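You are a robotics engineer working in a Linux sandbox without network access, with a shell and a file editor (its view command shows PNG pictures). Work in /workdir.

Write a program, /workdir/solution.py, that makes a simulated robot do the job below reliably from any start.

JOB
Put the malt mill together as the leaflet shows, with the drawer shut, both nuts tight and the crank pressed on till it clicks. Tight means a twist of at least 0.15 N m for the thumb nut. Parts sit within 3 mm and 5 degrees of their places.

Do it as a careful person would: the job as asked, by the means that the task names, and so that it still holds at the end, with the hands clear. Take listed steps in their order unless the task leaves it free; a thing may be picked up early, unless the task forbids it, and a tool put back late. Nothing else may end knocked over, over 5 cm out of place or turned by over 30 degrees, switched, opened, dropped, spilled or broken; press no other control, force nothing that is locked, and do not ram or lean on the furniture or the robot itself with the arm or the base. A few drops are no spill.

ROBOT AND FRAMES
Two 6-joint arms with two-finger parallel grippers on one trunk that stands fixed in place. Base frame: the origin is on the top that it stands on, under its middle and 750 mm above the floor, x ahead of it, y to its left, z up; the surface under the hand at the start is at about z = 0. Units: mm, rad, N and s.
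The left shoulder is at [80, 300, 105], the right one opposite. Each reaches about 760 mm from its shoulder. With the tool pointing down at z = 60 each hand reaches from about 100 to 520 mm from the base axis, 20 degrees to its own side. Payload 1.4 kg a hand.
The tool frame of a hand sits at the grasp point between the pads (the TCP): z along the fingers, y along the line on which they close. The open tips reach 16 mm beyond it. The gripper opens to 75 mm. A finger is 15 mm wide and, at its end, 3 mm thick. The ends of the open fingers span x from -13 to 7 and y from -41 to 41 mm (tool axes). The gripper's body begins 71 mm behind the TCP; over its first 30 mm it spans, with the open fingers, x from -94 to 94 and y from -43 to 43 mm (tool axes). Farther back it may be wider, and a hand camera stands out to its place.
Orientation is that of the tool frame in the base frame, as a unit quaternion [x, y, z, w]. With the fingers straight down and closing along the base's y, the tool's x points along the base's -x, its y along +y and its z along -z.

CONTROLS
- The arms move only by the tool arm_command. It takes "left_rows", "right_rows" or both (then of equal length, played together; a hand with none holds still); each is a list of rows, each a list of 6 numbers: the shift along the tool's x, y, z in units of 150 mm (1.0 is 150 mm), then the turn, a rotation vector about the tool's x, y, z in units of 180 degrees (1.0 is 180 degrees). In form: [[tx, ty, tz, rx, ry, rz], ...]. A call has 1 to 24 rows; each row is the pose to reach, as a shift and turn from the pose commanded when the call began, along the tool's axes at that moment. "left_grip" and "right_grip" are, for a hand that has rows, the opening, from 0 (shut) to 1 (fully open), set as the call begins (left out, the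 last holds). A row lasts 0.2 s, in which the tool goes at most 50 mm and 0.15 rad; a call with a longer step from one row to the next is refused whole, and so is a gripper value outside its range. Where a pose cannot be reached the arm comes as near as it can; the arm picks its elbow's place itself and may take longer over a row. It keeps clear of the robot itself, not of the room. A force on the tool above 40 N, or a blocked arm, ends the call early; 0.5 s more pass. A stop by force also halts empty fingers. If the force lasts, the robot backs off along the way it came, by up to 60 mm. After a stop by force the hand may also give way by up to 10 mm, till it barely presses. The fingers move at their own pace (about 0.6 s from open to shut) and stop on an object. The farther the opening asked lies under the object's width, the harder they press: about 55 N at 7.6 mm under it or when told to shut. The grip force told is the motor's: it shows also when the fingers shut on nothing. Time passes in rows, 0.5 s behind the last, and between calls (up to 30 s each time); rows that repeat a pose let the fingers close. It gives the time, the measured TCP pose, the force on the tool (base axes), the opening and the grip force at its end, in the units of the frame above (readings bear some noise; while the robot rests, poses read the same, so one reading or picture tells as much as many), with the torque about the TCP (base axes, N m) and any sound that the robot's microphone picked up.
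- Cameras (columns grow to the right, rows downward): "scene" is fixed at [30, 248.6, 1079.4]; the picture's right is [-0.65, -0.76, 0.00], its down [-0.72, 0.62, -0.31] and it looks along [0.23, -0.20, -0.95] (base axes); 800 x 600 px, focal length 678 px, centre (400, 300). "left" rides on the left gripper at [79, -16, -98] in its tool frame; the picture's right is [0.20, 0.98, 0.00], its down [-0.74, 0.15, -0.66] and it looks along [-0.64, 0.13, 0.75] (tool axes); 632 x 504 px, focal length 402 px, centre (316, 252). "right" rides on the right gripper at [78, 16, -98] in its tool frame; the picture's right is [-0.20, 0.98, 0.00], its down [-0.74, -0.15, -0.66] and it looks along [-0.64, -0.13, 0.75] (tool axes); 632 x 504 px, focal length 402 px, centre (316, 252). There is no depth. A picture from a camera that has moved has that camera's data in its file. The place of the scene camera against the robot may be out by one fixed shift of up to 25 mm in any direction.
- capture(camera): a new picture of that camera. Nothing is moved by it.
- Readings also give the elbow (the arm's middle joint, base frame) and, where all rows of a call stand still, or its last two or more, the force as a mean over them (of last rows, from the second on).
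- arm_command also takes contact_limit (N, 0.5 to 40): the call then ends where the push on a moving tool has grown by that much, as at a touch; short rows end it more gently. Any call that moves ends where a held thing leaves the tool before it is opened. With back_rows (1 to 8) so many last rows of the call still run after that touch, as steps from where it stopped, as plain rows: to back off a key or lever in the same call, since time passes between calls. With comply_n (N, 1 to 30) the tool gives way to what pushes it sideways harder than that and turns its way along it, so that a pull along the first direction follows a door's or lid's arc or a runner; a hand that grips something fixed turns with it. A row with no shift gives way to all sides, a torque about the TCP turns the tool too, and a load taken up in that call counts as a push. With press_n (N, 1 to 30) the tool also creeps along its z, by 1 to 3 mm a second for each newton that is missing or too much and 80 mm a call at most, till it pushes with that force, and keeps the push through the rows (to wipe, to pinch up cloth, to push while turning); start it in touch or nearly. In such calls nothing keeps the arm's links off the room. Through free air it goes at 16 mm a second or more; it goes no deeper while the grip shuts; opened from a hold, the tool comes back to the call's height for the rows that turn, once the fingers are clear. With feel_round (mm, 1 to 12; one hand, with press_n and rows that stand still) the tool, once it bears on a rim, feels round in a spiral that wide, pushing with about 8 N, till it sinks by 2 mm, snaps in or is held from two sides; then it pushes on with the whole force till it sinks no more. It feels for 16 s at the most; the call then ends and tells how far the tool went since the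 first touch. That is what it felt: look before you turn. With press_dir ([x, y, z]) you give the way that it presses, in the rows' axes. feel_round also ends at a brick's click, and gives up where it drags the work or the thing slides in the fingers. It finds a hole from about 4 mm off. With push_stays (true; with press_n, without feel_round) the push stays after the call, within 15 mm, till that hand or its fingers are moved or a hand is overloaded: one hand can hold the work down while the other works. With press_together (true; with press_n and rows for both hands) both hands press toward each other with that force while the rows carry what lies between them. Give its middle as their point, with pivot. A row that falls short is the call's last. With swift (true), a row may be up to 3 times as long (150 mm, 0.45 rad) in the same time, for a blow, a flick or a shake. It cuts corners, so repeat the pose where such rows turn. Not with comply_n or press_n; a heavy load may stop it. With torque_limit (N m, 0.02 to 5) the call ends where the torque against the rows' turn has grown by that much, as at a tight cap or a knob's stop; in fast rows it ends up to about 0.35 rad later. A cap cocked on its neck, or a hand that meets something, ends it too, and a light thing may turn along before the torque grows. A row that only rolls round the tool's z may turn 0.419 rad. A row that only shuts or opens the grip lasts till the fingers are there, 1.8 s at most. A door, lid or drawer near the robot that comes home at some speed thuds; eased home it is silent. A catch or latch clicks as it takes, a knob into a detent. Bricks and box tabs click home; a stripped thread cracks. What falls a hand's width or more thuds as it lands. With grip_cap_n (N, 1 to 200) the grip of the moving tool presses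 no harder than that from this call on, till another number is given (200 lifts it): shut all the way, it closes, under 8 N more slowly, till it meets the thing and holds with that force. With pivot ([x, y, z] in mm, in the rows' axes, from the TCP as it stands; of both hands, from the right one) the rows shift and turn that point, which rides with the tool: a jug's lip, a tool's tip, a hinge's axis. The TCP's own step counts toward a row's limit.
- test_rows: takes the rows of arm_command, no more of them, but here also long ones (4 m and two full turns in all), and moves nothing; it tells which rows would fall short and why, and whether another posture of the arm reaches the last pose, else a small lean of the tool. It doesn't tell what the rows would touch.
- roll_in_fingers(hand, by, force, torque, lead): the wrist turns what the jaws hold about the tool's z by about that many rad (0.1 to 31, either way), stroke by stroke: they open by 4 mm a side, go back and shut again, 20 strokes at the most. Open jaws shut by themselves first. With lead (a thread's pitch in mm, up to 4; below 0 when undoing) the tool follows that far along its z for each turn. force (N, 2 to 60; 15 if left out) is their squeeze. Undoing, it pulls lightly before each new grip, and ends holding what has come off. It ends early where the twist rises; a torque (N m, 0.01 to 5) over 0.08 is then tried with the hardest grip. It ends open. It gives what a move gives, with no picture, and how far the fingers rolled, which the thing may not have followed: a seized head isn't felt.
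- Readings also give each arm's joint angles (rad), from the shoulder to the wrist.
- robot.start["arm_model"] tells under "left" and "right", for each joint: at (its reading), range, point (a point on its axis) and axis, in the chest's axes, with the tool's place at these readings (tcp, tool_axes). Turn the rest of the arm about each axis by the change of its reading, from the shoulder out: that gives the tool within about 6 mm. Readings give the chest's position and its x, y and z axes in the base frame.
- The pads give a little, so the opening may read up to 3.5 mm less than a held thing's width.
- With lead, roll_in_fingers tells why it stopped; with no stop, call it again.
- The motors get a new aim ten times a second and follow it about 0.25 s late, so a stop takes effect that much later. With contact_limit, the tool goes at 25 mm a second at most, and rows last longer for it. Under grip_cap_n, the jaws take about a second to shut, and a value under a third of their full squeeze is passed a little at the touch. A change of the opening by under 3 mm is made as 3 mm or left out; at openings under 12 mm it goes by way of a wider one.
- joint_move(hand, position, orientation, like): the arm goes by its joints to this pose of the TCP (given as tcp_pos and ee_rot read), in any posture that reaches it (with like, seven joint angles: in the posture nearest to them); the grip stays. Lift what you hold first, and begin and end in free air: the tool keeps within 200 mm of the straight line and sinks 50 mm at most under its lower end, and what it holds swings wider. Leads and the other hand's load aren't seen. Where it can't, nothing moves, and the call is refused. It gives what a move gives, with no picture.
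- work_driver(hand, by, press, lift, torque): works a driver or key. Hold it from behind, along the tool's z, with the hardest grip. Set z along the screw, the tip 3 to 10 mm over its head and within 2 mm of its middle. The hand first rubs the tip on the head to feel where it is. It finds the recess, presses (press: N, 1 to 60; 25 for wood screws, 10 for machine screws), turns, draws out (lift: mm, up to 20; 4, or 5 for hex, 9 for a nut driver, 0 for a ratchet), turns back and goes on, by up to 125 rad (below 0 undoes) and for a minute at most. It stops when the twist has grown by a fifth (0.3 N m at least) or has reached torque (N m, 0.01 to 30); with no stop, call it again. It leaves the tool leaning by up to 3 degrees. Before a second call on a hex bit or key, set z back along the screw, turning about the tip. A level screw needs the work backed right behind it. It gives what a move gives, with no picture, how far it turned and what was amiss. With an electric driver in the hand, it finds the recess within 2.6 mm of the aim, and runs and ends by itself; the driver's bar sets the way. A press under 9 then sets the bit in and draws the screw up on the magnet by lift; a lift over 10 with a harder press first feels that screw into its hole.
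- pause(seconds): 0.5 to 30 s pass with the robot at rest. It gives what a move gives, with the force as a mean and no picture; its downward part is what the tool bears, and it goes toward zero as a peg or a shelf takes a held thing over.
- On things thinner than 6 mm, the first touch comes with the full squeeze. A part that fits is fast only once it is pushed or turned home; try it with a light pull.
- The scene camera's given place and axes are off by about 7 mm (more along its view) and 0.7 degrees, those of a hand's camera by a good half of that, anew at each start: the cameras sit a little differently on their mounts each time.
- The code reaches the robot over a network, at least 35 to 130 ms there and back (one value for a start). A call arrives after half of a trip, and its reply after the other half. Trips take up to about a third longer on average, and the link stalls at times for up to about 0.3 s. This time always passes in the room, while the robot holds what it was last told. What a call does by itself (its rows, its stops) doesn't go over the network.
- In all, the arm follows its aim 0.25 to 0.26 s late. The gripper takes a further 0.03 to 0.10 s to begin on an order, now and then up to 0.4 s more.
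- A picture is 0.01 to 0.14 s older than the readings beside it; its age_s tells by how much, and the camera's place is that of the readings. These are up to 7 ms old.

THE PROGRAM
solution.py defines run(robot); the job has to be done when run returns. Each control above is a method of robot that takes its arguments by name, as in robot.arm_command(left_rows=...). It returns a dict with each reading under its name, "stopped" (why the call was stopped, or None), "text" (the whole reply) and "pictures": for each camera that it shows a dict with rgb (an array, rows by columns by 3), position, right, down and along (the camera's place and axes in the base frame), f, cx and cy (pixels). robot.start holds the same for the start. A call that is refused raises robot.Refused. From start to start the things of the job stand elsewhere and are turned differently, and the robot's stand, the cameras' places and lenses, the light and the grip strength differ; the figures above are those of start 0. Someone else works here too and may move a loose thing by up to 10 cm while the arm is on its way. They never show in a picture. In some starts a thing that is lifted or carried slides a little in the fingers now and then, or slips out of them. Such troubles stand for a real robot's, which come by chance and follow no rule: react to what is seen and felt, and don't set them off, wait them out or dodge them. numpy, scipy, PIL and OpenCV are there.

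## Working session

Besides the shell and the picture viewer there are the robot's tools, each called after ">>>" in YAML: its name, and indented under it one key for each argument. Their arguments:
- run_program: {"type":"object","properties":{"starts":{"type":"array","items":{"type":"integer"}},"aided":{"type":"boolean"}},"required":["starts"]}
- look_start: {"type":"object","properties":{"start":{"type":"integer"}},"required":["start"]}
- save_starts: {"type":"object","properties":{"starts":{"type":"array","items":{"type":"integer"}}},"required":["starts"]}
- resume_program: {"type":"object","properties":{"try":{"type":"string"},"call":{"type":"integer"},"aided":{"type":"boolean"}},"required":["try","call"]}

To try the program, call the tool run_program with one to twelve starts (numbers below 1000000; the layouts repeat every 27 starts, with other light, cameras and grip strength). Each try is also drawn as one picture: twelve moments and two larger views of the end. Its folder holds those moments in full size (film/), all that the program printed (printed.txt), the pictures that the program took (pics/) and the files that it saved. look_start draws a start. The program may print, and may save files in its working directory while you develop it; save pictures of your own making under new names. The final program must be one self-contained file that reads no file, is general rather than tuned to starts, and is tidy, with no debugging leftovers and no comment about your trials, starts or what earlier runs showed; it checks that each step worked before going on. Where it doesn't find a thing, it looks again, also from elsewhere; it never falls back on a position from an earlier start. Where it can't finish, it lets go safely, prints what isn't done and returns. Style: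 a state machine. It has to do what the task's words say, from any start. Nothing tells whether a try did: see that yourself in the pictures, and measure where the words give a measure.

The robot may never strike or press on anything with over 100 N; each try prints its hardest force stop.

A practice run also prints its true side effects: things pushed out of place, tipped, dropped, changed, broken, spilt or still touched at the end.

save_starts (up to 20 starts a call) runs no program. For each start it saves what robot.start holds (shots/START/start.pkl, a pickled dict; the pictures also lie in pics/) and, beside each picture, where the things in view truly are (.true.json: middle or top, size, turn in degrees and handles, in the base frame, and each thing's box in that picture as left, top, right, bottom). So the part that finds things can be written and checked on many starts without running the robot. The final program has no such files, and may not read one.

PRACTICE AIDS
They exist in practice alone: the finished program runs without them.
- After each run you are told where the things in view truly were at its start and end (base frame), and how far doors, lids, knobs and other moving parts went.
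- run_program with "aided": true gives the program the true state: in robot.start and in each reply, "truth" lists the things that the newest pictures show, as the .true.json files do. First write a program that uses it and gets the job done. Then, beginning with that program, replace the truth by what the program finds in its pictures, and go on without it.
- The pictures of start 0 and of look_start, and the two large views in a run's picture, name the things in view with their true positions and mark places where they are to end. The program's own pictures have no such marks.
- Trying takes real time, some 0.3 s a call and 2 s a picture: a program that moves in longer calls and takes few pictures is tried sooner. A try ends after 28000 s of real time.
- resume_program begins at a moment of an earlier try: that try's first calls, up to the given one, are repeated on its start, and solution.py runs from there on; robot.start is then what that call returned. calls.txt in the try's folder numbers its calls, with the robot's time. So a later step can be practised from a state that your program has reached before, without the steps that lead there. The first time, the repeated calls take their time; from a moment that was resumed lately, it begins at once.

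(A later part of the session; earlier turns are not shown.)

```bash
cd /workdir; cat src/30_belief.py; sed -n 1,255p src/20_shapes.py
```

```text
# --------------------------------------------------------------------------------------- belief

class Belief:
    """A Kalman filter over the errors of all that is estimated; each item owns a slice of it."""

    def __init__(self):
        self.items, self.P = [], np.zeros((0, 0))

    def add(self, item, cov):
        item.belief, item.at = self, slice(len(self.P), len(self.P) + len(cov))
        self.items.append(item)
        self.P = np.pad(self.P, (0, len(cov)))
        self.P[item.at, item.at] = cov

    def cov(self, J):
        return J @ self.P @ J.T

    def learn(self, J, information, pull):
        """Takes in a measurement of J @ error, given as information matrix and vector."""
        PJ = self.P @ J.T
        gain = PJ @ np.linalg.inv(np.eye(len(J)) + information @ J @ PJ)
        self.P -= gain @ information @ PJ.T
        self.P = (self.P + self.P.T) / 2
        change = gain @ pull
        for item in self.items:
            item.correct(change[item.at])

    def restate(self, at, J, noise=0):
        """The error in slice `at` becomes J @ error, plus fresh noise."""
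        self.P[at] = J @ self.P
        self.P[:, at] = self.P @ J.T
        self.P[at, at] += noise


class Thing:
    """A rigid thing with a pose on its parent: an arm's tool, another thing, or None for the table."""

    def __init__(self, belief, name, shape, parent=None, local=None, cov=np.zeros((6, 6))):
        self.name, self.shape, self.parent, self.local = name, shape, parent, local
        self.last_pose = None
        self.denied = False       # the last picture spoke against its pose
        self.confirmed = False    # it was missed from near by, but then made out from afar
        belief.add(self, cov)

    @property
    def known(self):
        return self.local is not None and (not isinstance(self.parent, Thing) or self.parent.known)

    @property
    def pose(self):
        return self.parent.pose @ self.local if self.parent else self.local

    @property
    def middle(self):
        return apply(self.pose, self.shape.middle)

    def rides_on(self, other):
        return self is other or self.parent is other or isinstance(self.parent, Thing) and self.parent.rides_on(other)

    def correct(self, change):
        if self.local is not None:
            self.local = self.local @ exp(change)

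    def jacobian(self):
        J = np.eye(len(self.belief.P))[self.at]
        return J + adjoint(inv(self.local)) @ self.parent.jacobian() if self.parent else J

    def seen_from(self, other):
        """This thing's pose in the other's axes, and how that depends on the filter's errors."""
        T = inv(other.pose) @ self.pose
        return T, self.jacobian() - adjoint(inv(T)) @ other.jacobian()

    def attach(self, parent, noise=0):
        """From now on it moves with `parent`."""
        local, J = self.seen_from(parent) if parent else (self.pose, self.jacobian())
        self.parent, self.local = parent, local
        self.belief.restate(self.at, J, noise)

    def put(self, local, cov, parent=None):
        """Forgets all about it but this."""
        self.parent, self.local = parent, local
        self.belief.restate(self.at, np.zeros((6, len(self.belief.P))), cov)

    def lose(self):
        if self.known:
            self.last_pose = self.pose
        self.put(None, 0)

    @contextlib.contextmanager
    def supposed(self, local):
        """For planning: lets it be somewhere else for a while."""
        actual, self.local = self.local, local
        try:
            yield
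        finally:
            self.local = actual

    def relabel(self, turn):
        """Gives the thing, which has not moved, axes that are turned by `turn`."""
        self.local = self.local @ turn
        self.belief.restate(self.at, adjoint(inv(turn)) @ np.eye(len(self.belief.P))[self.at])

    def doubt(self, cov):
        self.belief.P[self.at, self.at] += cov


class ArmModel:
    """Where an arm's tool truly is, given its joint readings.

    Its errors: joint offsets (6), give of joints 2 to 5 under weight (4), the foot's shift and tilt
    (5), a small rest (6) that holds only near the present posture, and the gears' play (6), which
    changes with every move.
    """
    GIVE = np.array([0.08, 0.2, 0.3, 0.9]) * DEG
    DOUBT = np.r_[np.array([1, 1, 1.5, 3, 3, 3]) * DEG, np.array([0.06, 0.12, 0.3, 0.5]) * DEG, 10, 10, 5, 0.7 * DEG, 0.7 * DEG]
    REST = np.array([0.7, 0.7, 0.7, 0.2 * DEG, 0.2 * DEG, 0.2 * DEG, *np.array([0.11, 0.03, 0.03, 0.06, 0.12, 0.12]) * DEG])

    def __init__(self, belief, side, q):
        self.side, self.q, self.burden = side, q, 0
        self.errors = np.r_[np.zeros(6), self.GIVE, np.zeros(17)]
        belief.add(self, np.diag(np.r_[self.DOUBT, self.REST] ** 2))

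    def correct(self, change):
        self.errors = self.errors + change

    def doubt(self):
        foot = slice(self.at.start + 10, self.at.start + 13)
        self.belief.P[foot, foot] += np.diag([2.0, 2.0, 1.5]) ** 2

    def set_joints(self, q):
        keep = np.exp(-norm(q - self.q) / np.repeat([0.8, 0.02], 6))
        rest = slice(self.at.stop - 12, self.at.stop)
        self.belief.restate(rest, keep[:, None] * np.eye(len(self.belief.P))[rest], np.diag(self.REST ** 2 * (1 - keep ** 2)))
        self.errors[15:] *= keep
        self.q = q

    def _foot(self):
        pivot = LINK_ENDS[0] * (1, self.side, 1)
        return pose(pivot + self.errors[10:13], np.r_[self.errors[13:15], 0]) @ pose(-pivot)

    def _bend(self, q):
        return self.errors[:6] + self.errors[21:] + np.r_[0, self.errors[6:10], 0] * gravity_torques(self.side, q, self.burden)

    def links(self, q):
        foot = self._foot()
        chain = [foot @ T for T in links(self.side, q + self._bend(q))]
        return chain[:-1] + [chain[-1] @ exp(self.errors[15:21])]

    def tool(self, q):
        return self.links(q)[-1]

    @property
    def pose(self):
        return self.tool(self.q)

    def solve(self, T):
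        """The joint readings at which the tool is truly at T."""
        q = joints_for(self.side, inv(self._foot()) @ T @ exp(-self.errors[15:21]))
        return q - self._bend(np.nan_to_num(q) - self.errors[:6])

    def jacobian(self):
        chain = self.links(self.q)
        in_tool = [adjoint(inv(chain[-1]) @ T) for T in chain[:6] + [pose(chain[0][:3, 3])]]
        joints = np.array([A[:, 3:] @ axis for A, axis in zip(in_tool, joint_axes(self.side))]).T
        J = np.zeros((6, len(self.belief.P)))
        J[:, self.at] = np.hstack([joints, (joints * gravity_torques(self.side, self.q, self.burden))[:, 1:5], in_tool[6][:, :5], np.eye(6), joints])
        return J


# --------------------------------------------------------------------------------- solid models

GREEN, PINE, BRASS, WOOD, METAL, BOARD, PAPER, ROBOT = range(8)
SIGHTS = apply(about(Z, np.arange(300) * PI * (3 - 5 ** 0.5)) @ about(Y, np.arccos(np.linspace(-0.997, 0.997, 300))), Z)


def box(x, y, z, material):
    return np.array(list(itertools.product(x, y, z)), float), material, False


def rod(axis, profile, material, at=(0, 0), sides=16):
    """A turned solid along `axis`; the profile lists (place along the axis, radius)."""
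    angles = (np.arange(sides) + 0.5) * 2 * PI / sides
    grow = 2 / (1 + np.cos(PI / sides))
    points = np.array([(at[0] + grow * r * np.cos(a), at[1] + grow * r * np.sin(a), h)
                       for h, r in profile for a in angles])
    return points[:, {"x": [2, 0, 1], "y": [0, 2, 1], "z": [0, 1, 2]}[axis]], material, True


def hull(points, material):
    return np.array(points, float), material, False


def mirrored(solids, axis):
    return solids + [(points * (1 - 2 * axis), *rest) for points, *rest in solids]


class Shape:
    """A union of convex solids, sampled along its edges and over its faces.

    holes: (centre, normal, radius) of bore mouths, which count as edges only.
    spin: the axis round which it looks the same.  twins: the turns that leave it as it is.
    ups: those of its axes that may point up when it lies loose.
    """

    def __init__(self, solids, holes=(), spin=None, twins=(np.eye(4),), ups=(Z,), step=2.0):
        self.spin, self.twins, self.ups, self.step = spin, np.array(twins), ups, step
        self.moves = np.eye(6) if spin is None else np.diag(np.r_[1, 1, 1, 1 - spin])
        self.pieces = [points for points, _, _ in solids]
        self.corners = np.vstack(self.pieces)
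        self.low, self.high = self.corners.min(0), self.corners.max(0)
        self.middle = (self.low + self.high) / 2
        self.radius = norm(self.corners - self.middle).max()
        self.marks = self.middle + 0.7 * self.radius * np.array([X, -X, Y, Z] if spin is None else [spin, -spin])
        faces = [self._faces(points) for points, _, _ in solids]
        self.planes = np.vstack(faces).astype(np.float32)
        self.first_plane = np.cumsum([0] + [len(f) for f in faces[:-1]])
        self.materials = np.array([material for _, material, _ in solids])
        self._sample_edges(solids, faces, holes)
        self._sample_faces(solids)

    @staticmethod
    def _faces(points):
        planes = ConvexHull(points).equations
        same = np.abs(planes[:, None] - planes) @ [1, 1, 1, 0.01] < 1e-4
        return planes[~np.tril(same, -1).any(1)]

    def _sample_edges(self, solids, faces, holes):
        rows = []
        for (points, _, smooth), planes in zip(solids, faces):
            touch = np.abs(points @ planes[:, :3].T + planes[:, 3]) < 1e-3
            for i, j in zip(*np.nonzero(np.triu(touch.T.astype(int) @ touch >= 2, 1))):
                ends, normals = points[touch[:, i] & touch[:, j]], planes[[i, j], :3]
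                along = ends @ np.cross(*normals)
                a, b = ends[along.argmin()], ends[along.argmax()]
                count = max(1, round(norm(b - a) / self.step))
                soft = normals[0] @ normals[1] > (0.8 if smooth else 0.95)
                rows += [np.r_[a + (b - a) * (k + 0.5) / count, unit(b - a), normals.ravel(), soft, norm(b - a) / count]
                         for k in range(count)]
        rows = np.array(rows)
        # An edge that is buried, or flush with a neighbour of the same stuff, cannot be seen.
        angles = (np.arange(12) + 0.5)[:, None, None] * PI / 6
        ring = rows[:, :3] + 0.25 * (np.cos(angles) * rows[:, 6:9] + np.sin(angles) * np.cross(rows[:, 3:6], rows[:, 6:9]))
        heights = self.heights(ring.reshape(-1, 3)).reshape(12, len(rows), -1)
        inside, stuff = heights.min(2) < 0, self.materials[heights.argmin(2)]
        mixed = np.where(inside, stuff, -1).max(0) > np.where(inside, stuff, 99).min(0)
        blunt = (rows[:, 6:9] * rows[:, 9:12]).sum(1) > 0.76
        rows = rows[(inside.sum(0) < 12) & ((inside.sum(0) != 6) | mixed | blunt)]
        doubles = [j for i, j in cKDTree(rows[:, :3]).query_pairs(0.45 * self.step)
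                   if not rows[i, 12] and abs(rows[i, 3:6] @ rows[j, 3:6]) > 0.999
                   and norm(np.cross(rows[i, :3] - rows[j, :3], rows[i, 3:6])) < 0.05]
        rows = list(np.delete(rows, doubles, 0))
        for centre, normal, radius in holes:
            for out in apply(about(normal, np.arange(12) * PI / 6), unit(np.cross(normal, (1, 2, 3)))):
                rows.append(np.r_[centre + radius * out, np.cross(normal, out), normal, normal, 0, radius * PI / 6])
        rows = np.array(rows)
        self.edges, self.edge_ways, self.edge_faces = rows[:, :3], rows[:, 3:6], rows[:, 6:12].reshape(-1, 2, 3)
        self.edge_soft, self.edge_lengths = rows[:, 12] > 0, rows[:, 13]

    def _sample_faces(self, solids, count=700):
        hulls = [ConvexHull(points) for points, _, _ in solids]
        triangles = np.vstack([h.points[h.simplices] for h in hulls])
        normals = np.vstack([h.equations[:, :3] for h in hulls])
        stuff = np.concatenate([np.full(len(h.simplices), m) for h, m in zip(hulls, self.materials)])
        areas = norm(np.cross(triangles[:, 1] - triangles[:, 0], triangles[:, 2] - triangles[:, 0]))
        chosen = RANDOM.choice(len(areas), count, p=areas / areas.sum())
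        points = (RANDOM.dirichlet([1, 1, 1], count)[:, :, None] * triangles[chosen]).sum(1)
        bare = self.heights(points + 0.3 * normals[chosen]).min(1) > 0
        self.spots, self.spot_faces, self.spot_materials = points[bare], normals[chosen][bare], stuff[chosen][bare]

    def heights(self, points):
        """How far each point is outside each solid (at least); negative inside."""
        return np.concatenate([np.maximum.reduceat(part @ self.planes[:, :3].T + self.planes[:, 3], self.first_plane, axis=1)
                               for part in np.array_split(points.astype(np.float32), 1 + len(points) // 2000)])

    def hides(self, eye, points, grow=-0.12):
        """Whether the shape, grown by `grow`, stands between the eye and each point."""
        over = (self.planes[:, :3] @ eye + self.planes[:, 3] - grow).astype(np.float32)
        slope = (points - eye).astype(np.float32) @ self.planes[:, :3].T
        with np.errstate(divide="ignore", invalid="ignore"):
            cut = -over / slope
        enter = np.maximum.reduceat(np.where(slope < 0, cut, 0), self.first_plane, axis=1)
        leave = np.minimum.reduceat(np.where(slope >= 0, cut, np.inf), self.first_plane, axis=1)
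        return (enter < np.minimum(leave, 1)).any(1)

    def seen_edges(self, eye):
        facing = ((eye - self.edges)[:, None] * self.edge_faces).sum(2) > 0
        found = np.nonzero(np.where(self.edge_soft, facing[:, 0] != facing[:, 1], facing.any(1)))[0]
        return found[~self.hides(eye, self.edges[found])]

    def seen_spots(self, eye):
        found = np.nonzero((unit(eye - self.spots) * self.spot_faces).sum(1) > 0.15)[0]
        return found[~self.hides(eye, self.spots[found])]

    def sketches(self):
        """For each of the SIGHTS, a few of the edge samples and face spots that are seen from there."""
        edges, spots = [], []
        for sight in SIGHTS:
            eye = self.middle + sight * (250 + self.radius)
            found = self.seen_edges(eye)
            shown = np.cumsum(self.edge_lengths[found] * norm(np.cross(self.edge_ways[found], sight)))
            edges.append(found[np.searchsorted(shown, (np.arange(56) + 0.5) / 56 * shown[-1])])
            found = self.seen_spots(eye)
            shown = np.cumsum(np.maximum(self.spot_faces[found] @ sight, 0.01))
            spots.append(found[np.searchsorted(shown, (np.arange(20) + 0.5) / 20 * shown[-1])])
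        return (*(np.float32(table) for table in (self.edges[edges], self.edge_ways[edges], self.spots[spots])), self.spot_materials[spots])

    def sketch(self, sights):
        nearest = (sights @ SIGHTS.T).argmax(1)
        return [table[nearest] for table in self.sketches]

    def resting(self, up, step):
        """Poses on the table, with the first solid over the origin and `up` up, turned in steps of about `step` mm."""
        lying = levelled(about(Y, 1e-6), up)
        lying = pose(-np.r_[apply(lying, self.pieces[0].mean(0))[:2], apply(lying, self.corners)[:, 2].min()]) @ lying
        span = 2 * PI / (len(self.twins) if abs(up[2]) else 1)
        count = 1 if self.spin is not None and abs(up @ self.spin) else int(span * self.radius / step) + 1
        return about(Z, np.arange(count) * span / count) @ lying

    def skin(self):
        """Points all over the outside, for collision tests."""
        points = np.vstack([self.corners, self.edges, self.spots])
        cells = np.round(points / np.clip(self.radius / 10, 3, 7))
        return points[np.unique(cells, axis=0, return_index=True)[1]]


HALF_TURN = about(Z, [0, PI])
QUARTER_TURNS = about(Z, np.arange(4) * PI / 2)

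# The frame: x along the rollers with the crank at +x, the drawer's mouth at -y, z up from its foot.
SLOT_Y, AXLE_Z, STUD_X, CHEEK_TOP, STUD_TOP, LEDGE_Z = 16.6, 106.6, 53.2, 132.6, 154.0, 86.1
FRAME = Shape(
    [box((-85, 85), (-60, 60), (0, 7.4), WOOD), box((-85, 85), (47, 60), (0, 73.5), WOOD),
     box((-64, -60.2), (-48, 48), (73.5, CHEEK_TOP), GREEN), box((60.2, 64), (0, 48), (73.5, CHEEK_TOP), GREEN)]
    + mirrored([box((71.5, 85), (-60, 60), (0, 73.5), WOOD), box((41.8, 85), (-60, 60), (60.4, 73.5), WOOD),
                box((42.3, 64), (-48, 48), (73.5, 101.9), GREEN), box((42.3, 64), (-11.3, 11.3), (73.5, CHEEK_TOP), GREEN),
                *mirrored([box((42.3, 64), (21.9, 48), (73.5, CHEEK_TOP), GREEN)], Y),
                rod("z", [(CHEEK_TOP, 2.9), (STUD_TOP - 1, 2.9), (STUD_TOP, 2)], METAL, (STUD_X, 0), 12)], X)
    + mirrored([box((-85, 85), (33.8, 60), (60.4, 73.5), WOOD), box((-43, 43), (33.5, 48), (73.5, LEDGE_Z), GREEN),
                box((-43, 43), (42.7, 48), (73.5, 96.4), GREEN)], Y))
ROLLER_BODY = rod("x", [(-41, 14.5), (-39.6, 15.9), (39.6, 15.9), (41, 14.5)], METAL, sides=20)
SHORT_ROLLER = Shape([ROLLER_BODY, rod("x", [(-59, 4.6), (59, 4.6)], METAL, sides=12)], spin=X, twins=HALF_TURN)
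DRIVE_ROLLER = Shape([ROLLER_BODY, rod("x", [(-59, 4.6), (88.2, 4.6)], METAL, sides=12),
                      rod("x", [(88.2, 7.8), (92.3, 7.8)], BRASS, sides=12),
                      rod("x", [(92.3, 3.6), (105, 3.6)], METAL, sides=12)], spin=X)
CAP = Shape([box((-11, 11), (-44, 44), (0, 12.1), GREEN)] + mirrored([box((-5.1, 5.1), (11.8, 21.5), (-19.9, 0), BRASS)], Y),
            holes=[(12.1 * Z, Z, 3.5), (0 * Z, -Z, 3.5)], twins=HALF_TURN, ups=(Z, X, -Z))
NUT = Shape([rod("z", [(-2.7, 10.5), (7.5, 10.5)], BRASS, sides=20), rod("z", [(-7.5, 6.7), (-2.7, 6.7)], BRASS)],
            holes=[(7.5 * Z, Z, 2.9), (-7.5 * Z, -Z, 2.9)], spin=Z, ups=(Z, X, -Z))
CRANK = Shape([rod("x", [(0, 11), (20, 11)], GREEN), box((13, 19.6), (-6.4, 6.4), (-80.7, 0), GREEN),
               rod("x", [(19.6, 6.9), (26.5, 11), (71.1, 11), (78, 6.9)], PINE, (0, -73.2))], holes=[(0 * X, -X, 5)],
              ups=(Y, -Y))
DRAWER = Shape([box((-70.1, 70.1), (-50.3, 54.3), (0, 4.1), PINE), box((-70.1, 70.1), (49.5, 54.3), (0, 51.1), PINE),
                box((-74.5, 74.5), (-58.2, -50.3), (0, 54.3), PINE),
                rod("y", [(-72.1, 4.9), (-58.2, 4.9)], BRASS, (0, 27.1), 12), rod("y", [(-81.3, 9.8), (-72.1, 9.8)], BRASS, (0, 27.1))]
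               + mirrored([box((65.3, 70.1), (-50.3, 54.3), (0, 51.1), PINE)], X))
HOPPER_LEVELS = [(40.9, 40.1, 40.7), (40.9, 40.1, 77), (60, 60, 125), (60, 60, 143)]
HOPPER = Shape(
    mirrored([box((-40.9, 40.9), (36.8, 40.1), (0, 40.7), METAL)]
             + [hull([(s * (x - t), y - t, z) for x, y, z in pair for s in (-1, 1) for t in (0, 3.3)], METAL)
                for pair in itertools.pairwise(HOPPER_LEVELS)], Y)
    + mirrored([hull([(x - t, s * (y - t), z) for x, y, z in pair for s in (-1, 1) for t in (0, 3.3)], METAL)
                for pair in itertools.pairwise(HOPPER_LEVELS)], X), twins=HALF_TURN, step=3)
LID = Shape([box((-63, 63), (-63, 63), (0, 8), PINE), box((-55, 55), (-55, 55), (-6.2, 0), PINE),
             rod("z", [(8, 6.5), (19, 6.5)], WOOD, sides=12), rod("z", [(19, 11.4), (31.6, 11.4)], WOOD)],
            twins=QUARTER_TURNS, step=3)
BOARD_TOP = 8
ROLLER_BOARD = Shape(
    [box((-120, 120), (-150, 150), (0, BOARD_TOP), BOARD)]
    + [box((x - 10.8, x + 10.8), (80, 100), (8, 32.3), PINE) for x in (-75, -20)]
    + [rod("z", [(32.3, 2.7), (40, 2.7)], PINE, (x, 90), 8) for x in (-75, -20)]
    + [rod("z", [(8, 2.1), (14.6, 2.1)], PINE, (-75, y), 8) for y in (-50, -110)]
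    + [box((x + a, x + b), (y - 4.8, y + 4.8), (8, top), PINE) for x in (-8, 57) for y in (-60, -110)
       for a, b, top in ((-22.3, -15.6, 24.3), (15.6, 22.3, 24.3), (-22.3, 22.3, 14))], step=4)
CRADLES = (pose([(-8, -85, 30), (57, -85, 30)])[:, None] @ QUARTER_TURNS[1::2]).reshape(-1, 4, 4)
HOPPER_BOARD = Shape([box((-150, 150), (-150, 150), (0, BOARD_TOP), BOARD)]
                     + [box((x - 4.9, x + 4.9), (45, 125), (8, 17), PINE) for x in (-40.4, -109.8)], step=4)
LEAFLET = Shape([hull([(x, y, z) for x in (-210, 210) for y, z in ((-96, 0), (38, 265), (96, 0))], PAPER)], step=6)
FIXTURES = Shape([rod("z", [(0, 55), (900, 55)], ROBOT)]
                 + mirrored([rod("z", [(0, 45), (130, 45)], ROBOT, (60, 300)), box((20, 100), (195, 405), (0, 22), ROBOT)], Y),
                 step=50)

# A finger's sections in the tool's axes: z, back x, front x, inner and outer y beyond half the opening.
FINGER = np.array([(16, -5, 6, 0.1, 2.7), (2, -17.2, 6.3, 0, 4.9), (-10, -28, 6.3, 0.75, 7), (-28, -44, 6.3, 1.8, 14.1),
                   (-45, -61.5, 6.2, 3, 21.6), (-56, -94, 6.3, 3.6, 25.7), (-72, -94, 6.5, 5, 25.2)])
FULL_OPENING = 75


def finger_solids(opening, sections=FINGER):
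    return mirrored([hull([(x, opening / 2 + y, row[0]) for row in pair for x in row[1:3] for y in row[3:]], ROBOT)
                     for pair in itertools.pairwise(sections)], Y)


def gripper_solids(opening):
    return finger_solids(opening) + [box((-94, 13), (-70, 70), (-90, -62), ROBOT)]


OPEN_FINGERS = Shape(finger_solids(FULL_OPENING, FINGER[:5]))


@functools.cache
def gripper(opening):
    return Shape(gripper_solids(opening), step=20)


@functools.cache
def hand_balls(side, opening):
    """The gripper and its camera as balls (x, y, z, radius) in the tool's axes; the fingers come first."""
    balls = []
    for z in (16, 12, 8, 3, -3, -10, -18, -27, -36, -45, -56, -68):
        back, front, inner, outer = (np.interp(-z, -FINGER[:, 0], FINGER[:, k]) for k in range(1, 5))
        for x in np.linspace(back, front, int((front - back) / (5 if z > 0 else 12)) + 2):
            balls += [(x, s * (opening / 2 + y), z, 0) for s in (-1, 1) for y in (inner, outer)]
    balls += [(x, y, -84, 15) for x in (-82, -56, -30, -4) for y in (-39, -13, 13, 39)]
    balls += [(x, -16 * side, -110, r) for x, r in ((10, 12), (30, 12), (50, 12), (80, 22))]
    return np.array(balls + [(-44, 0, z, 33) for z in (-115, -140, -165)] + [(-78, 0, -105, 22)])


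# The rest of an arm as (link, point on it, radius).
ARM_BALLS = ([(1, (0, 0, z), 42) for z in (60, 110, 160, 210, 264)] + [(2, (-60, 0, z), 38) for z in (45, 95, 145, 195, 245)]
             + [(3, (x, 0, 70), 36) for x in (-35, 0, 35)])
```

```bash
cd /workdir; cat src/dev_hooks.py dev/ck.py dev/cs.py dev/lg.sh dev/ed.py; cat dev/sim.py | head -150; grep -n "def insert" -A45 dev/sol_c9a.py | head -120
```

```text
# ======================================================================= development only
import os, pickle, sys, time, glob
np.set_printoptions(precision=1, suppress=True, linewidth=190)
class Spy:
    """Counts calls, keeps truth and a light log."""
    def __init__(s, robot):
        s.robot, s.start, s.Refused, s.calls, s.log, s.last, s.now = robot, robot.start, robot.Refused, 0, [], robot.start, []
        s.note(robot.start)
    def note(s, r):
        if r.get('truth'): s.now = r['truth']
    def __getattr__(s, name):
        if name.startswith('__') or name in ('robot', 'now'): raise AttributeError(name)
        def call(**kw):
            r = getattr(s.robot, name)(**kw); s.calls += 1; s.note(r)
            if name not in ('test_rows', 'capture'):
                s.last = r
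                extra = {a: b for a, b in r.items() if a not in s.start and not any(w in a for w in ('joints allow', 'mean force', 'stops so far', 'stopped in', 'truth'))}
                if r['stopped'] or extra: print('  !', s.calls, str(r['stopped'])[:150], str(extra)[:260])
            return r
        return call
def dev_names(w):
    return {**{id(t): ('thing', i) for i, t in enumerate(w.things)}, **{id(h.model): ('model', i) for i, h in enumerate(w.hands)}}
class DevPickler(pickle.Pickler):
    def persistent_id(s, o):
        if isinstance(o, Spy): return 'spy'
        if isinstance(o, type) and globals().get(o.__name__) is o and o.__module__ == World.__module__: return 'class:' + o.__name__
        if isinstance(o, Shape): return 'shape:' + next((k for k, v in globals().items() if v is o), '')
        if isinstance(o, Pinch): return next('pinch:%d:%d' % (i, j) for i, l in enumerate(PINCHES.values()) for j, p in enumerate(l) if p is o)
        if isinstance(o, (View, Fit, Poke)): return 'none'
def dev_load(path, spy):
    for n in ('feed_nut', 'press_crank', 'start_nut'):
        if not hasattr(Job, n): setattr(Job, n, lambda s: 0)
    class U(pickle.Unpickler):
        def persistent_load(s, k):
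            a = k.split(':')
            if a[0] == 'pinch': return list(PINCHES.values())[int(a[1])][int(a[2])]
            return spy if k == 'spy' else None if k == 'none' else globals().get(a[1])
    calls, w = U(open(path, 'rb')).load(); spy.calls = calls
    w.views = []; w.sounds = ''
    for t in w.things + [h.camera for h in w.hands]: t.__dict__.setdefault('last_pose', None); t.__dict__.setdefault('confirmed', False)
    for h in w.hands: h.model.__dict__.setdefault('burden', 0)
    for h in w.hands: h.__dict__.pop('lag', 0)
    return w
def checkpoint(w, label):
    r = w.robot.pause(seconds=0.5); [h.take_readings(r) for h in w.hands]
    DevPickler(open('ck_%d_%.2f.pkl' % (w.robot.calls, r['t']), 'wb')).dump((w.robot.calls, w))
    print('== CK', label, 'call', w.robot.calls, 't %.0f real %.0f' % (r['t'], time.time() - T0))
def dev_world(robot, kind):
    spy = Spy(robot)
    if robot.start['t'] < 1: return kind(spy), False
    found = []
    for f in glob.glob('/workdir/runs/*/ck_*.pkl'):
        if abs(float(f.split('_')[-1][:-4]) - robot.start['t']) < 1.5:
            w = dev_load(f, spy); found.append((sum(norm(h.told_pose[:3, 3] - robot.start[h.name + '_tcp_pos']) for h in w.hands), -os.path.getmtime(f), f))
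    f = min(found)[2]; w = dev_load(f, spy); [h.take_readings(robot.start) for h in w.hands]; print('resumed', f, round(min(found)[0], 1)); return w, True
T0 = time.time(); VERBOSE = False
def dev_draw(view, solids, name, scale=2):
    im = cv2.resize(np.ascontiguousarray(view.rgb[:, :, ::-1]), None, fx=scale, fy=scale, interpolation=cv2.INTER_CUBIC)
    for k, (sh, T) in enumerate(solids):
        I = sh.seen_edges(apply(inv(T), view.camera[:3, 3])); I = I[view.unhidden(apply(T, sh.edges[I]), view.blockers(solids[:k] + solids[k + 1:] + view.intruders))]
        for p in (view.lens.pixels(apply(inv(view.camera) @ T, sh.edges[I])) + .5) * scale: cv2.circle(im, (int(p[0]), int(p[1])), 1, (0, 0, 255), -1)
    cv2.imwrite(name, im)
def dev_trace(view, thing, fit):
    w = view.hand.world
    if not w.explored: return
    if not fit.good or fit.quality < .4 or norm(fit.off[:3]) > 2.5 or norm(fit.off[3:]) > 1.5 * DEG: print('    see', w.robot.calls, view.hand.name[0], thing.name, 'q %.2f a %d slack %.1f' % (fit.quality, fit.amount, fit.slack), fit.off * np.repeat([1, 57.3], 3), '' if fit.good else 'BAD')
    dev_draw(view, w.solids(), 'v%03d.jpg' % w.robot.calls)
    pickle.dump(dict(rgb=view.rgb, camera=view.camera, tool=view.tool, f=view.lens.f, opening=view.opening, things={t.name: t.pose for t in w.things if t.known}), open('v%03d.pkl' % w.robot.calls, 'wb'))
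TRACE = dev_trace
def tr(r, n): return [(t['centre'], t['yaw'], t['tilt']) for t in r.now if n in t['name']]
def err(t, home): return log(inv(home) @ t.local) * np.repeat([1, 57.3], 3)
def lean(T): return round(np.degrees(np.arccos(-T[2, 2])))
def dev_state(w):
    sys.stdout = LOG
    if w.state.__name__ in CK and not isinstance(w.robot.robot, FAKES): checkpoint(w, w.state.__name__ + ' ' + w.task.label)
CK = ('fetch', 'stand_frame', 'feed', 'fasten'); FAKES = ()
def run(robot):
    w, resumed = dev_world(robot, Job)
    if resumed: dev_renew(w)
    w.run()
def dev_renew(w):
    """New task table for an old checkpoint."""
    old, k, state, move, stood = w.tasks, w.tasks.index(w.task), w.state.__name__, w.move, w.stood_for and w.tasks.index(w.stood_for)
    w.tasks = w.list_tasks(); w.task = w.tasks[k]; w.stood_for = None if stood is None else w.tasks[stood]
    for a, b in zip(old, w.tasks): b.part, b.done, b.parts, b.fed, b.fast = a.part, a.done, a.parts, a.fed, getattr(a, 'fast', a.done)
    w.misses = 0; w.state = getattr(w, state); w.sounds = ''; w.fitted = [t.part for t in w.tasks if t.done]
def dev_truth(w, thing):
    if not DEEP: return ''
    w.robot.capture(camera='scene'); t = [t for t in w.robot.now if 'frame' in t['name']][0]
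    return 'true %s %s %s est %s %.1f' % (t['centre'], t['yaw'], t['tilt'], thing.pose[:2, 3], log(thing.pose)[5] / DEG)
DEEP = False
def dev_found(w, thing, fits):
    thing.merits = [round(float(f.merit), 2) for f in fits[:3]]
    if not DEEP is None: print('   find', thing.name, thing.merits, *([apply(fits[0].pose, thing.shape.middle).round(), fits[0].pose[2, :3], round(fits[0].amount)] if fits else []))
def dev_travel(hand, goal):
    far, turn = gap(hand.pose, hand.model.tool(goal))
    if far > 10 or turn > 2.5 * DEG: print('    travel off', hand.world.robot.calls, hand.name, '%.0f mm %.1f' % (far, turn / DEG), (hand.model.q - goal) / DEG, goal / DEG)
class Log:
    def __init__(s): s.f, s.out = None, sys.stdout
    def write(s, t):
        s.f = s.f or open('log.txt', 'a'); s.f.write(t); s.f.flush()
        if t.startswith(('the ', 'a ', 'The', 'Not', 'Traceback')): s.out.write(t[:110] + '\n')
    def flush(s): pass
LOG = Log()
from rd import *
np.set_printoptions(precision=1,suppress=True,linewidth=170)
Job.start_nut=lambda s:0
def ck(run,call):
    f=glob.glob('/workdir/runs/%s/ck_%d_*.pkl'%(run,call))[0]
    class R: start={}; Refused=RuntimeError
    import types
    m=types.ModuleType('__main__')
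    class U(pickle.Unpickler):
        def persistent_load(s,k):
            a=k.split(':')
            if a[0]=='pinch': return list(PINCHES.values())[int(a[1])][int(a[2])]
            return None if k in('spy','none') else getattr(S,a[1],None)
    w=U(open(f,"rb")).load()[1]
    for h in w.hands: h.model.__dict__.setdefault("burden",0)
    return w
# cases for the search benchmark: a calibrated world from a checkpoint plus pictures of the run
from ck import *
from mont import mont
def case(run,call,first,last):
    w=ck(run,call); w.robot=R0(None); w.robot.calls=0; V=[]
    for t in w.things+[h.camera for h in w.hands]: t.__dict__.setdefault('last_pose',None)
    for f in sorted(glob.glob('/workdir/runs/%s/pics/*.png'%run),key=lambda f:int(os.path.basename(f).split('_')[0])):
        b=os.path.basename(f); n=int(b.split('_')[0])
        if 'scene' in b or not first<=n<=last: continue
        h=w.hands['right' in b]; p=pic(f); V.append(S.View(h,p['rgb'],S.joints_for(h.side,S.told_camera(p)@inv(h.told_mount)),75)); V[-1].n=n
    return w,V
def show(V,p,half=30,cols=8,most=32):
    ims=[]
    for v in V:
        l=apply(inv(v.camera),np.array(p,float)); u=v.lens.pixels(l)
        if l[2]>30 and 0<u[0]<632 and 0<u[1]<504:
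            h=half*v.lens.f/l[2]; im=cv2.warpAffine(np.ascontiguousarray(v.rgb[:,:,::-1]),np.array([[80/h,0,80-u[0]*80/h],[0,80/h,80-u[1]*80/h]]),(160,160),flags=cv2.INTER_CUBIC)
            cv2.putText(im,str(v.n),(3,15),0,.5,(0,255,255),1); ims.append(im)
    print(len(ims),'of',len(V)); mont(ims[:most],cols,'/workdir/m0.png',1)
if __name__=='__main__':
    w,V=case('049_start12',595,1,54); print(w.nuts[0].pose[:3,3]); show(V,(146,-230,9))
    cv2.imwrite('/workdir/m1.png',cv2.imread('/workdir/m0.png'))
    w,V=case('049_start12',595,425,594); show(V,(146,-230,9),most=16); cv2.imwrite('/workdir/m0.png',np.vstack([cv2.imread('/workdir/m1.png'),cv2.imread('/workdir/m0.png')]))
#!/bin/bash
# lg.sh RUN [from [to]]: compact log
grep -vE "^    see |^   find|  nut [0-9]|drag lag|press " /workdir/runs/$1/log.txt | sed 's/== CK /CK /; s/ real [0-9]*//; s/  */ /g' | sed -n "${2:-1},${3:-\$}p" | cut -c1-${W:-150}
import os
def _p(f): return '/workdir/src/'+os.path.basename(f)
def sub(f,a,b):
    f=_p(f); s=open(f).read(); assert s.count(a)==1,(f,a[:60],s.count(a)); open(f,'w').write(s.replace(a,b))
def cut(f,a,b,new):
    f=_p(f); s=open(f).read(); assert s.count(a)==1,(f,a[:60],s.count(a)); i=s.index(a); j=len(s) if b is None else s.index(b,i+1); open(f,'w').write(s[:i]+new+s[j:])
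def add(f,new):
    open(_p(f),'a').write(new)
M='50_motion.py'; W='60_world.py'; G='70_grasps.py'; K='80_skills.py'; J='90_job.py'; V='40_vision.py'; B='30_belief.py'; S='20_shapes.py'; H='dev_hooks.py'
from pl import *
import solution as S, traceback
S.TRACE=None if '-q' in sys.argv else (lambda *a:0); S.VERBOSE=False; S.dev_state=lambda w:None
class Sim(Job):
    def survey(s): pass
    def relocate(s,t):
        if not t.known: t.put(pose((300,-200,8+7.5)),spread(.3,.003))
    def look(s,hand,*things,afar=False):
        for t in things: s.belief.P[t.at]=0; s.belief.P[:,t.at]=0
        s.belief.P*=0; return list(things)
    def twist(s,h,ax,a,p=1.3): Job.twist(s,h,ax,a,p); s.nut=1; return h.load is None
    def screw(s,n,h): s.want=None; m,_=s.best_stroke(n,s.frame.pose@h); s.want=(m.hand,21); Job.screw(s,n,h); n.local=h; s.want=None
    def insert(s,*a): Job.insert(s,*a); s.sounds="snap"
    def hear(s,r):
        for h in s.hands:
            for want in (getattr(s,"want",None),getattr(s,"held",None) if h.load else None):
                if r[h.name+"_gripper_width"]==0 and want and want[0] is h: h.opening=want[1]
        return Job.hear(s,r)
    def pick(s,move,thing):
        s.held=s.__dict__.get("want") if move.hand.other.load else None; s.want=None; move.hand.grip(move.pinch.wide); s.want=(move.hand,move.pinch.width); Job.pick(s,move,thing)
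    def push(s,*a): s.want=None; return Job.push(s,*a)
    def guide(s,hand,goal,way,*a,**k):
        hand.line(goal if k.get('give')!=2.5 and 'most' not in k else pose(-4*way)@goal); return 0
    
if __name__=='__main__':
  S.FRAME_FRICTION=0
  for i in eval(sys.argv[1]):
    print('== layout',i); w=world(i,Sim); t0=time.time()
    for h in w.hands: w.robot.T[h.name]=links(h.side,PARKED)[-1]; w.robot.r[h.name+'_joint angles']=np.insert(PARKED,2,0); w.robot.r[h.name+'_tcp_pos']=w.robot.T[h.name][:3,3]; w.robot.r[h.name+'_contact_force']=w.robot.r[h.name+'_ft_torque']=[0,0,0]; h.model.errors[:]=0
    for h in w.hands: h.take_readings(w.robot.r); h.aim=h.q
    try: w.run()
    except Exception: print(traceback.format_exc()[-900:])
    print('   %.0f s'%(time.time()-t0),flush=True)
2042:    def insert(self, move, seat, within=1.5):
2043-        """Feeds the load into the seat; where it catches, it is drawn back a little and aimed anew."""
2044-        hand, thing = move.hand, move.hand.load
2045-        way, aside = seat.way_in, np.zeros(3)
2046-        for attempt in range(8):
2047-            left = self.guide(hand, pose(aside) @ seat.along(move.home, move.short) @ inv(thing.local), way, give=3 + 3 * norm(way[:2]))
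2048-            if left < within + (seat.shorts.max() - move.short) * (attempt > 0):
2049-                return
2050-            hand.relax()
2051-            hand.line(pose(-3 * way) @ hand.pose)
2052-            for eye in (hand.other, hand):
2053-                self.look(eye, *dict.fromkeys([self.frame, seat.base, thing]))
2054-            if TRACE: print('    caught', log(inv(seat.along(move.home, move.short + left + 3)) @ thing.pose) * np.repeat([1, 57.3], 3))
2055-            aside = np.cross(way, RANDOM.normal(size=3)) * 0.15 * attempt
2056-            hand.settle(pose(aside) @ seat.along(move.home, move.short + left + 3) @ inv(thing.local), 1.2)
2057-        raise Setback(f"the {thing.name} does not go in")
2058-
2059-    def enter_drawer(self, move, seat):
2060-        """Leads the drawer in by an upper back corner, rests that in the mouth's corner and swings the rest in after it."""
2061-        hand, way = move.hand, seat.way_in
2062-        tools = self.frame.pose @ np.array([drawer_at_mouth(*stage) for stage in DRAWER_ENTRY]) @ inv(self.drawer.local)
2063-        hand.settle(tools[0], 1.2)
2064-        hand.follow(hand.model.solve(tools[1:]), 0.12)
2065-        for _ in range(3):
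2066-            left = (seat.along(move.home, move.short)[:3, 3] - self.drawer.pose[:3, 3]) @ way
2067-            if TRACE: print('      left %.1f' % left, log(inv(seat.along(move.home, move.short + left)) @ self.drawer.pose) * np.repeat([1, 57.3], 3), 'F', hand.force.round())
2068-            if left < 4:
2069-                return
2070-            hand.line(pose(min(left, 10) * way) @ hand.pose, 4)
2071-        if left > 14:
2072-            raise Setback("the drawer does not go in")
2073-
2074-    def release(self, hand, onto, noise, retreat=RETREAT):
2075-        thing, tool = hand.load, hand.pose
2076-        hand.relax()
2077-        thing.attach(onto, noise)
2078-        hand.load, hand.model.burden = None, 0
2079-        hand.grip(hand.pinch.loose)
2080-        hand.settle(tool, 1.5, 1)
2081-        hand.withdraw(tool, retreat)
2082-
2083-    def rests(self, thing):
2084-        """Poses at which the thing can be put down, on the most open spots: a row for each side that it can lie on."""
2085-        spots = np.array(list(itertools.product(range(140, 461, 10), range(-460, 461, 10), [0.0])))
2086-        reach = norm((thing.shape.corners - thing.shape.pieces[0].mean(0))[:, :2]).max()
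2087-        room = Floor(self.obstacles([thing]), over_boards=True).room(spots) - reach
```

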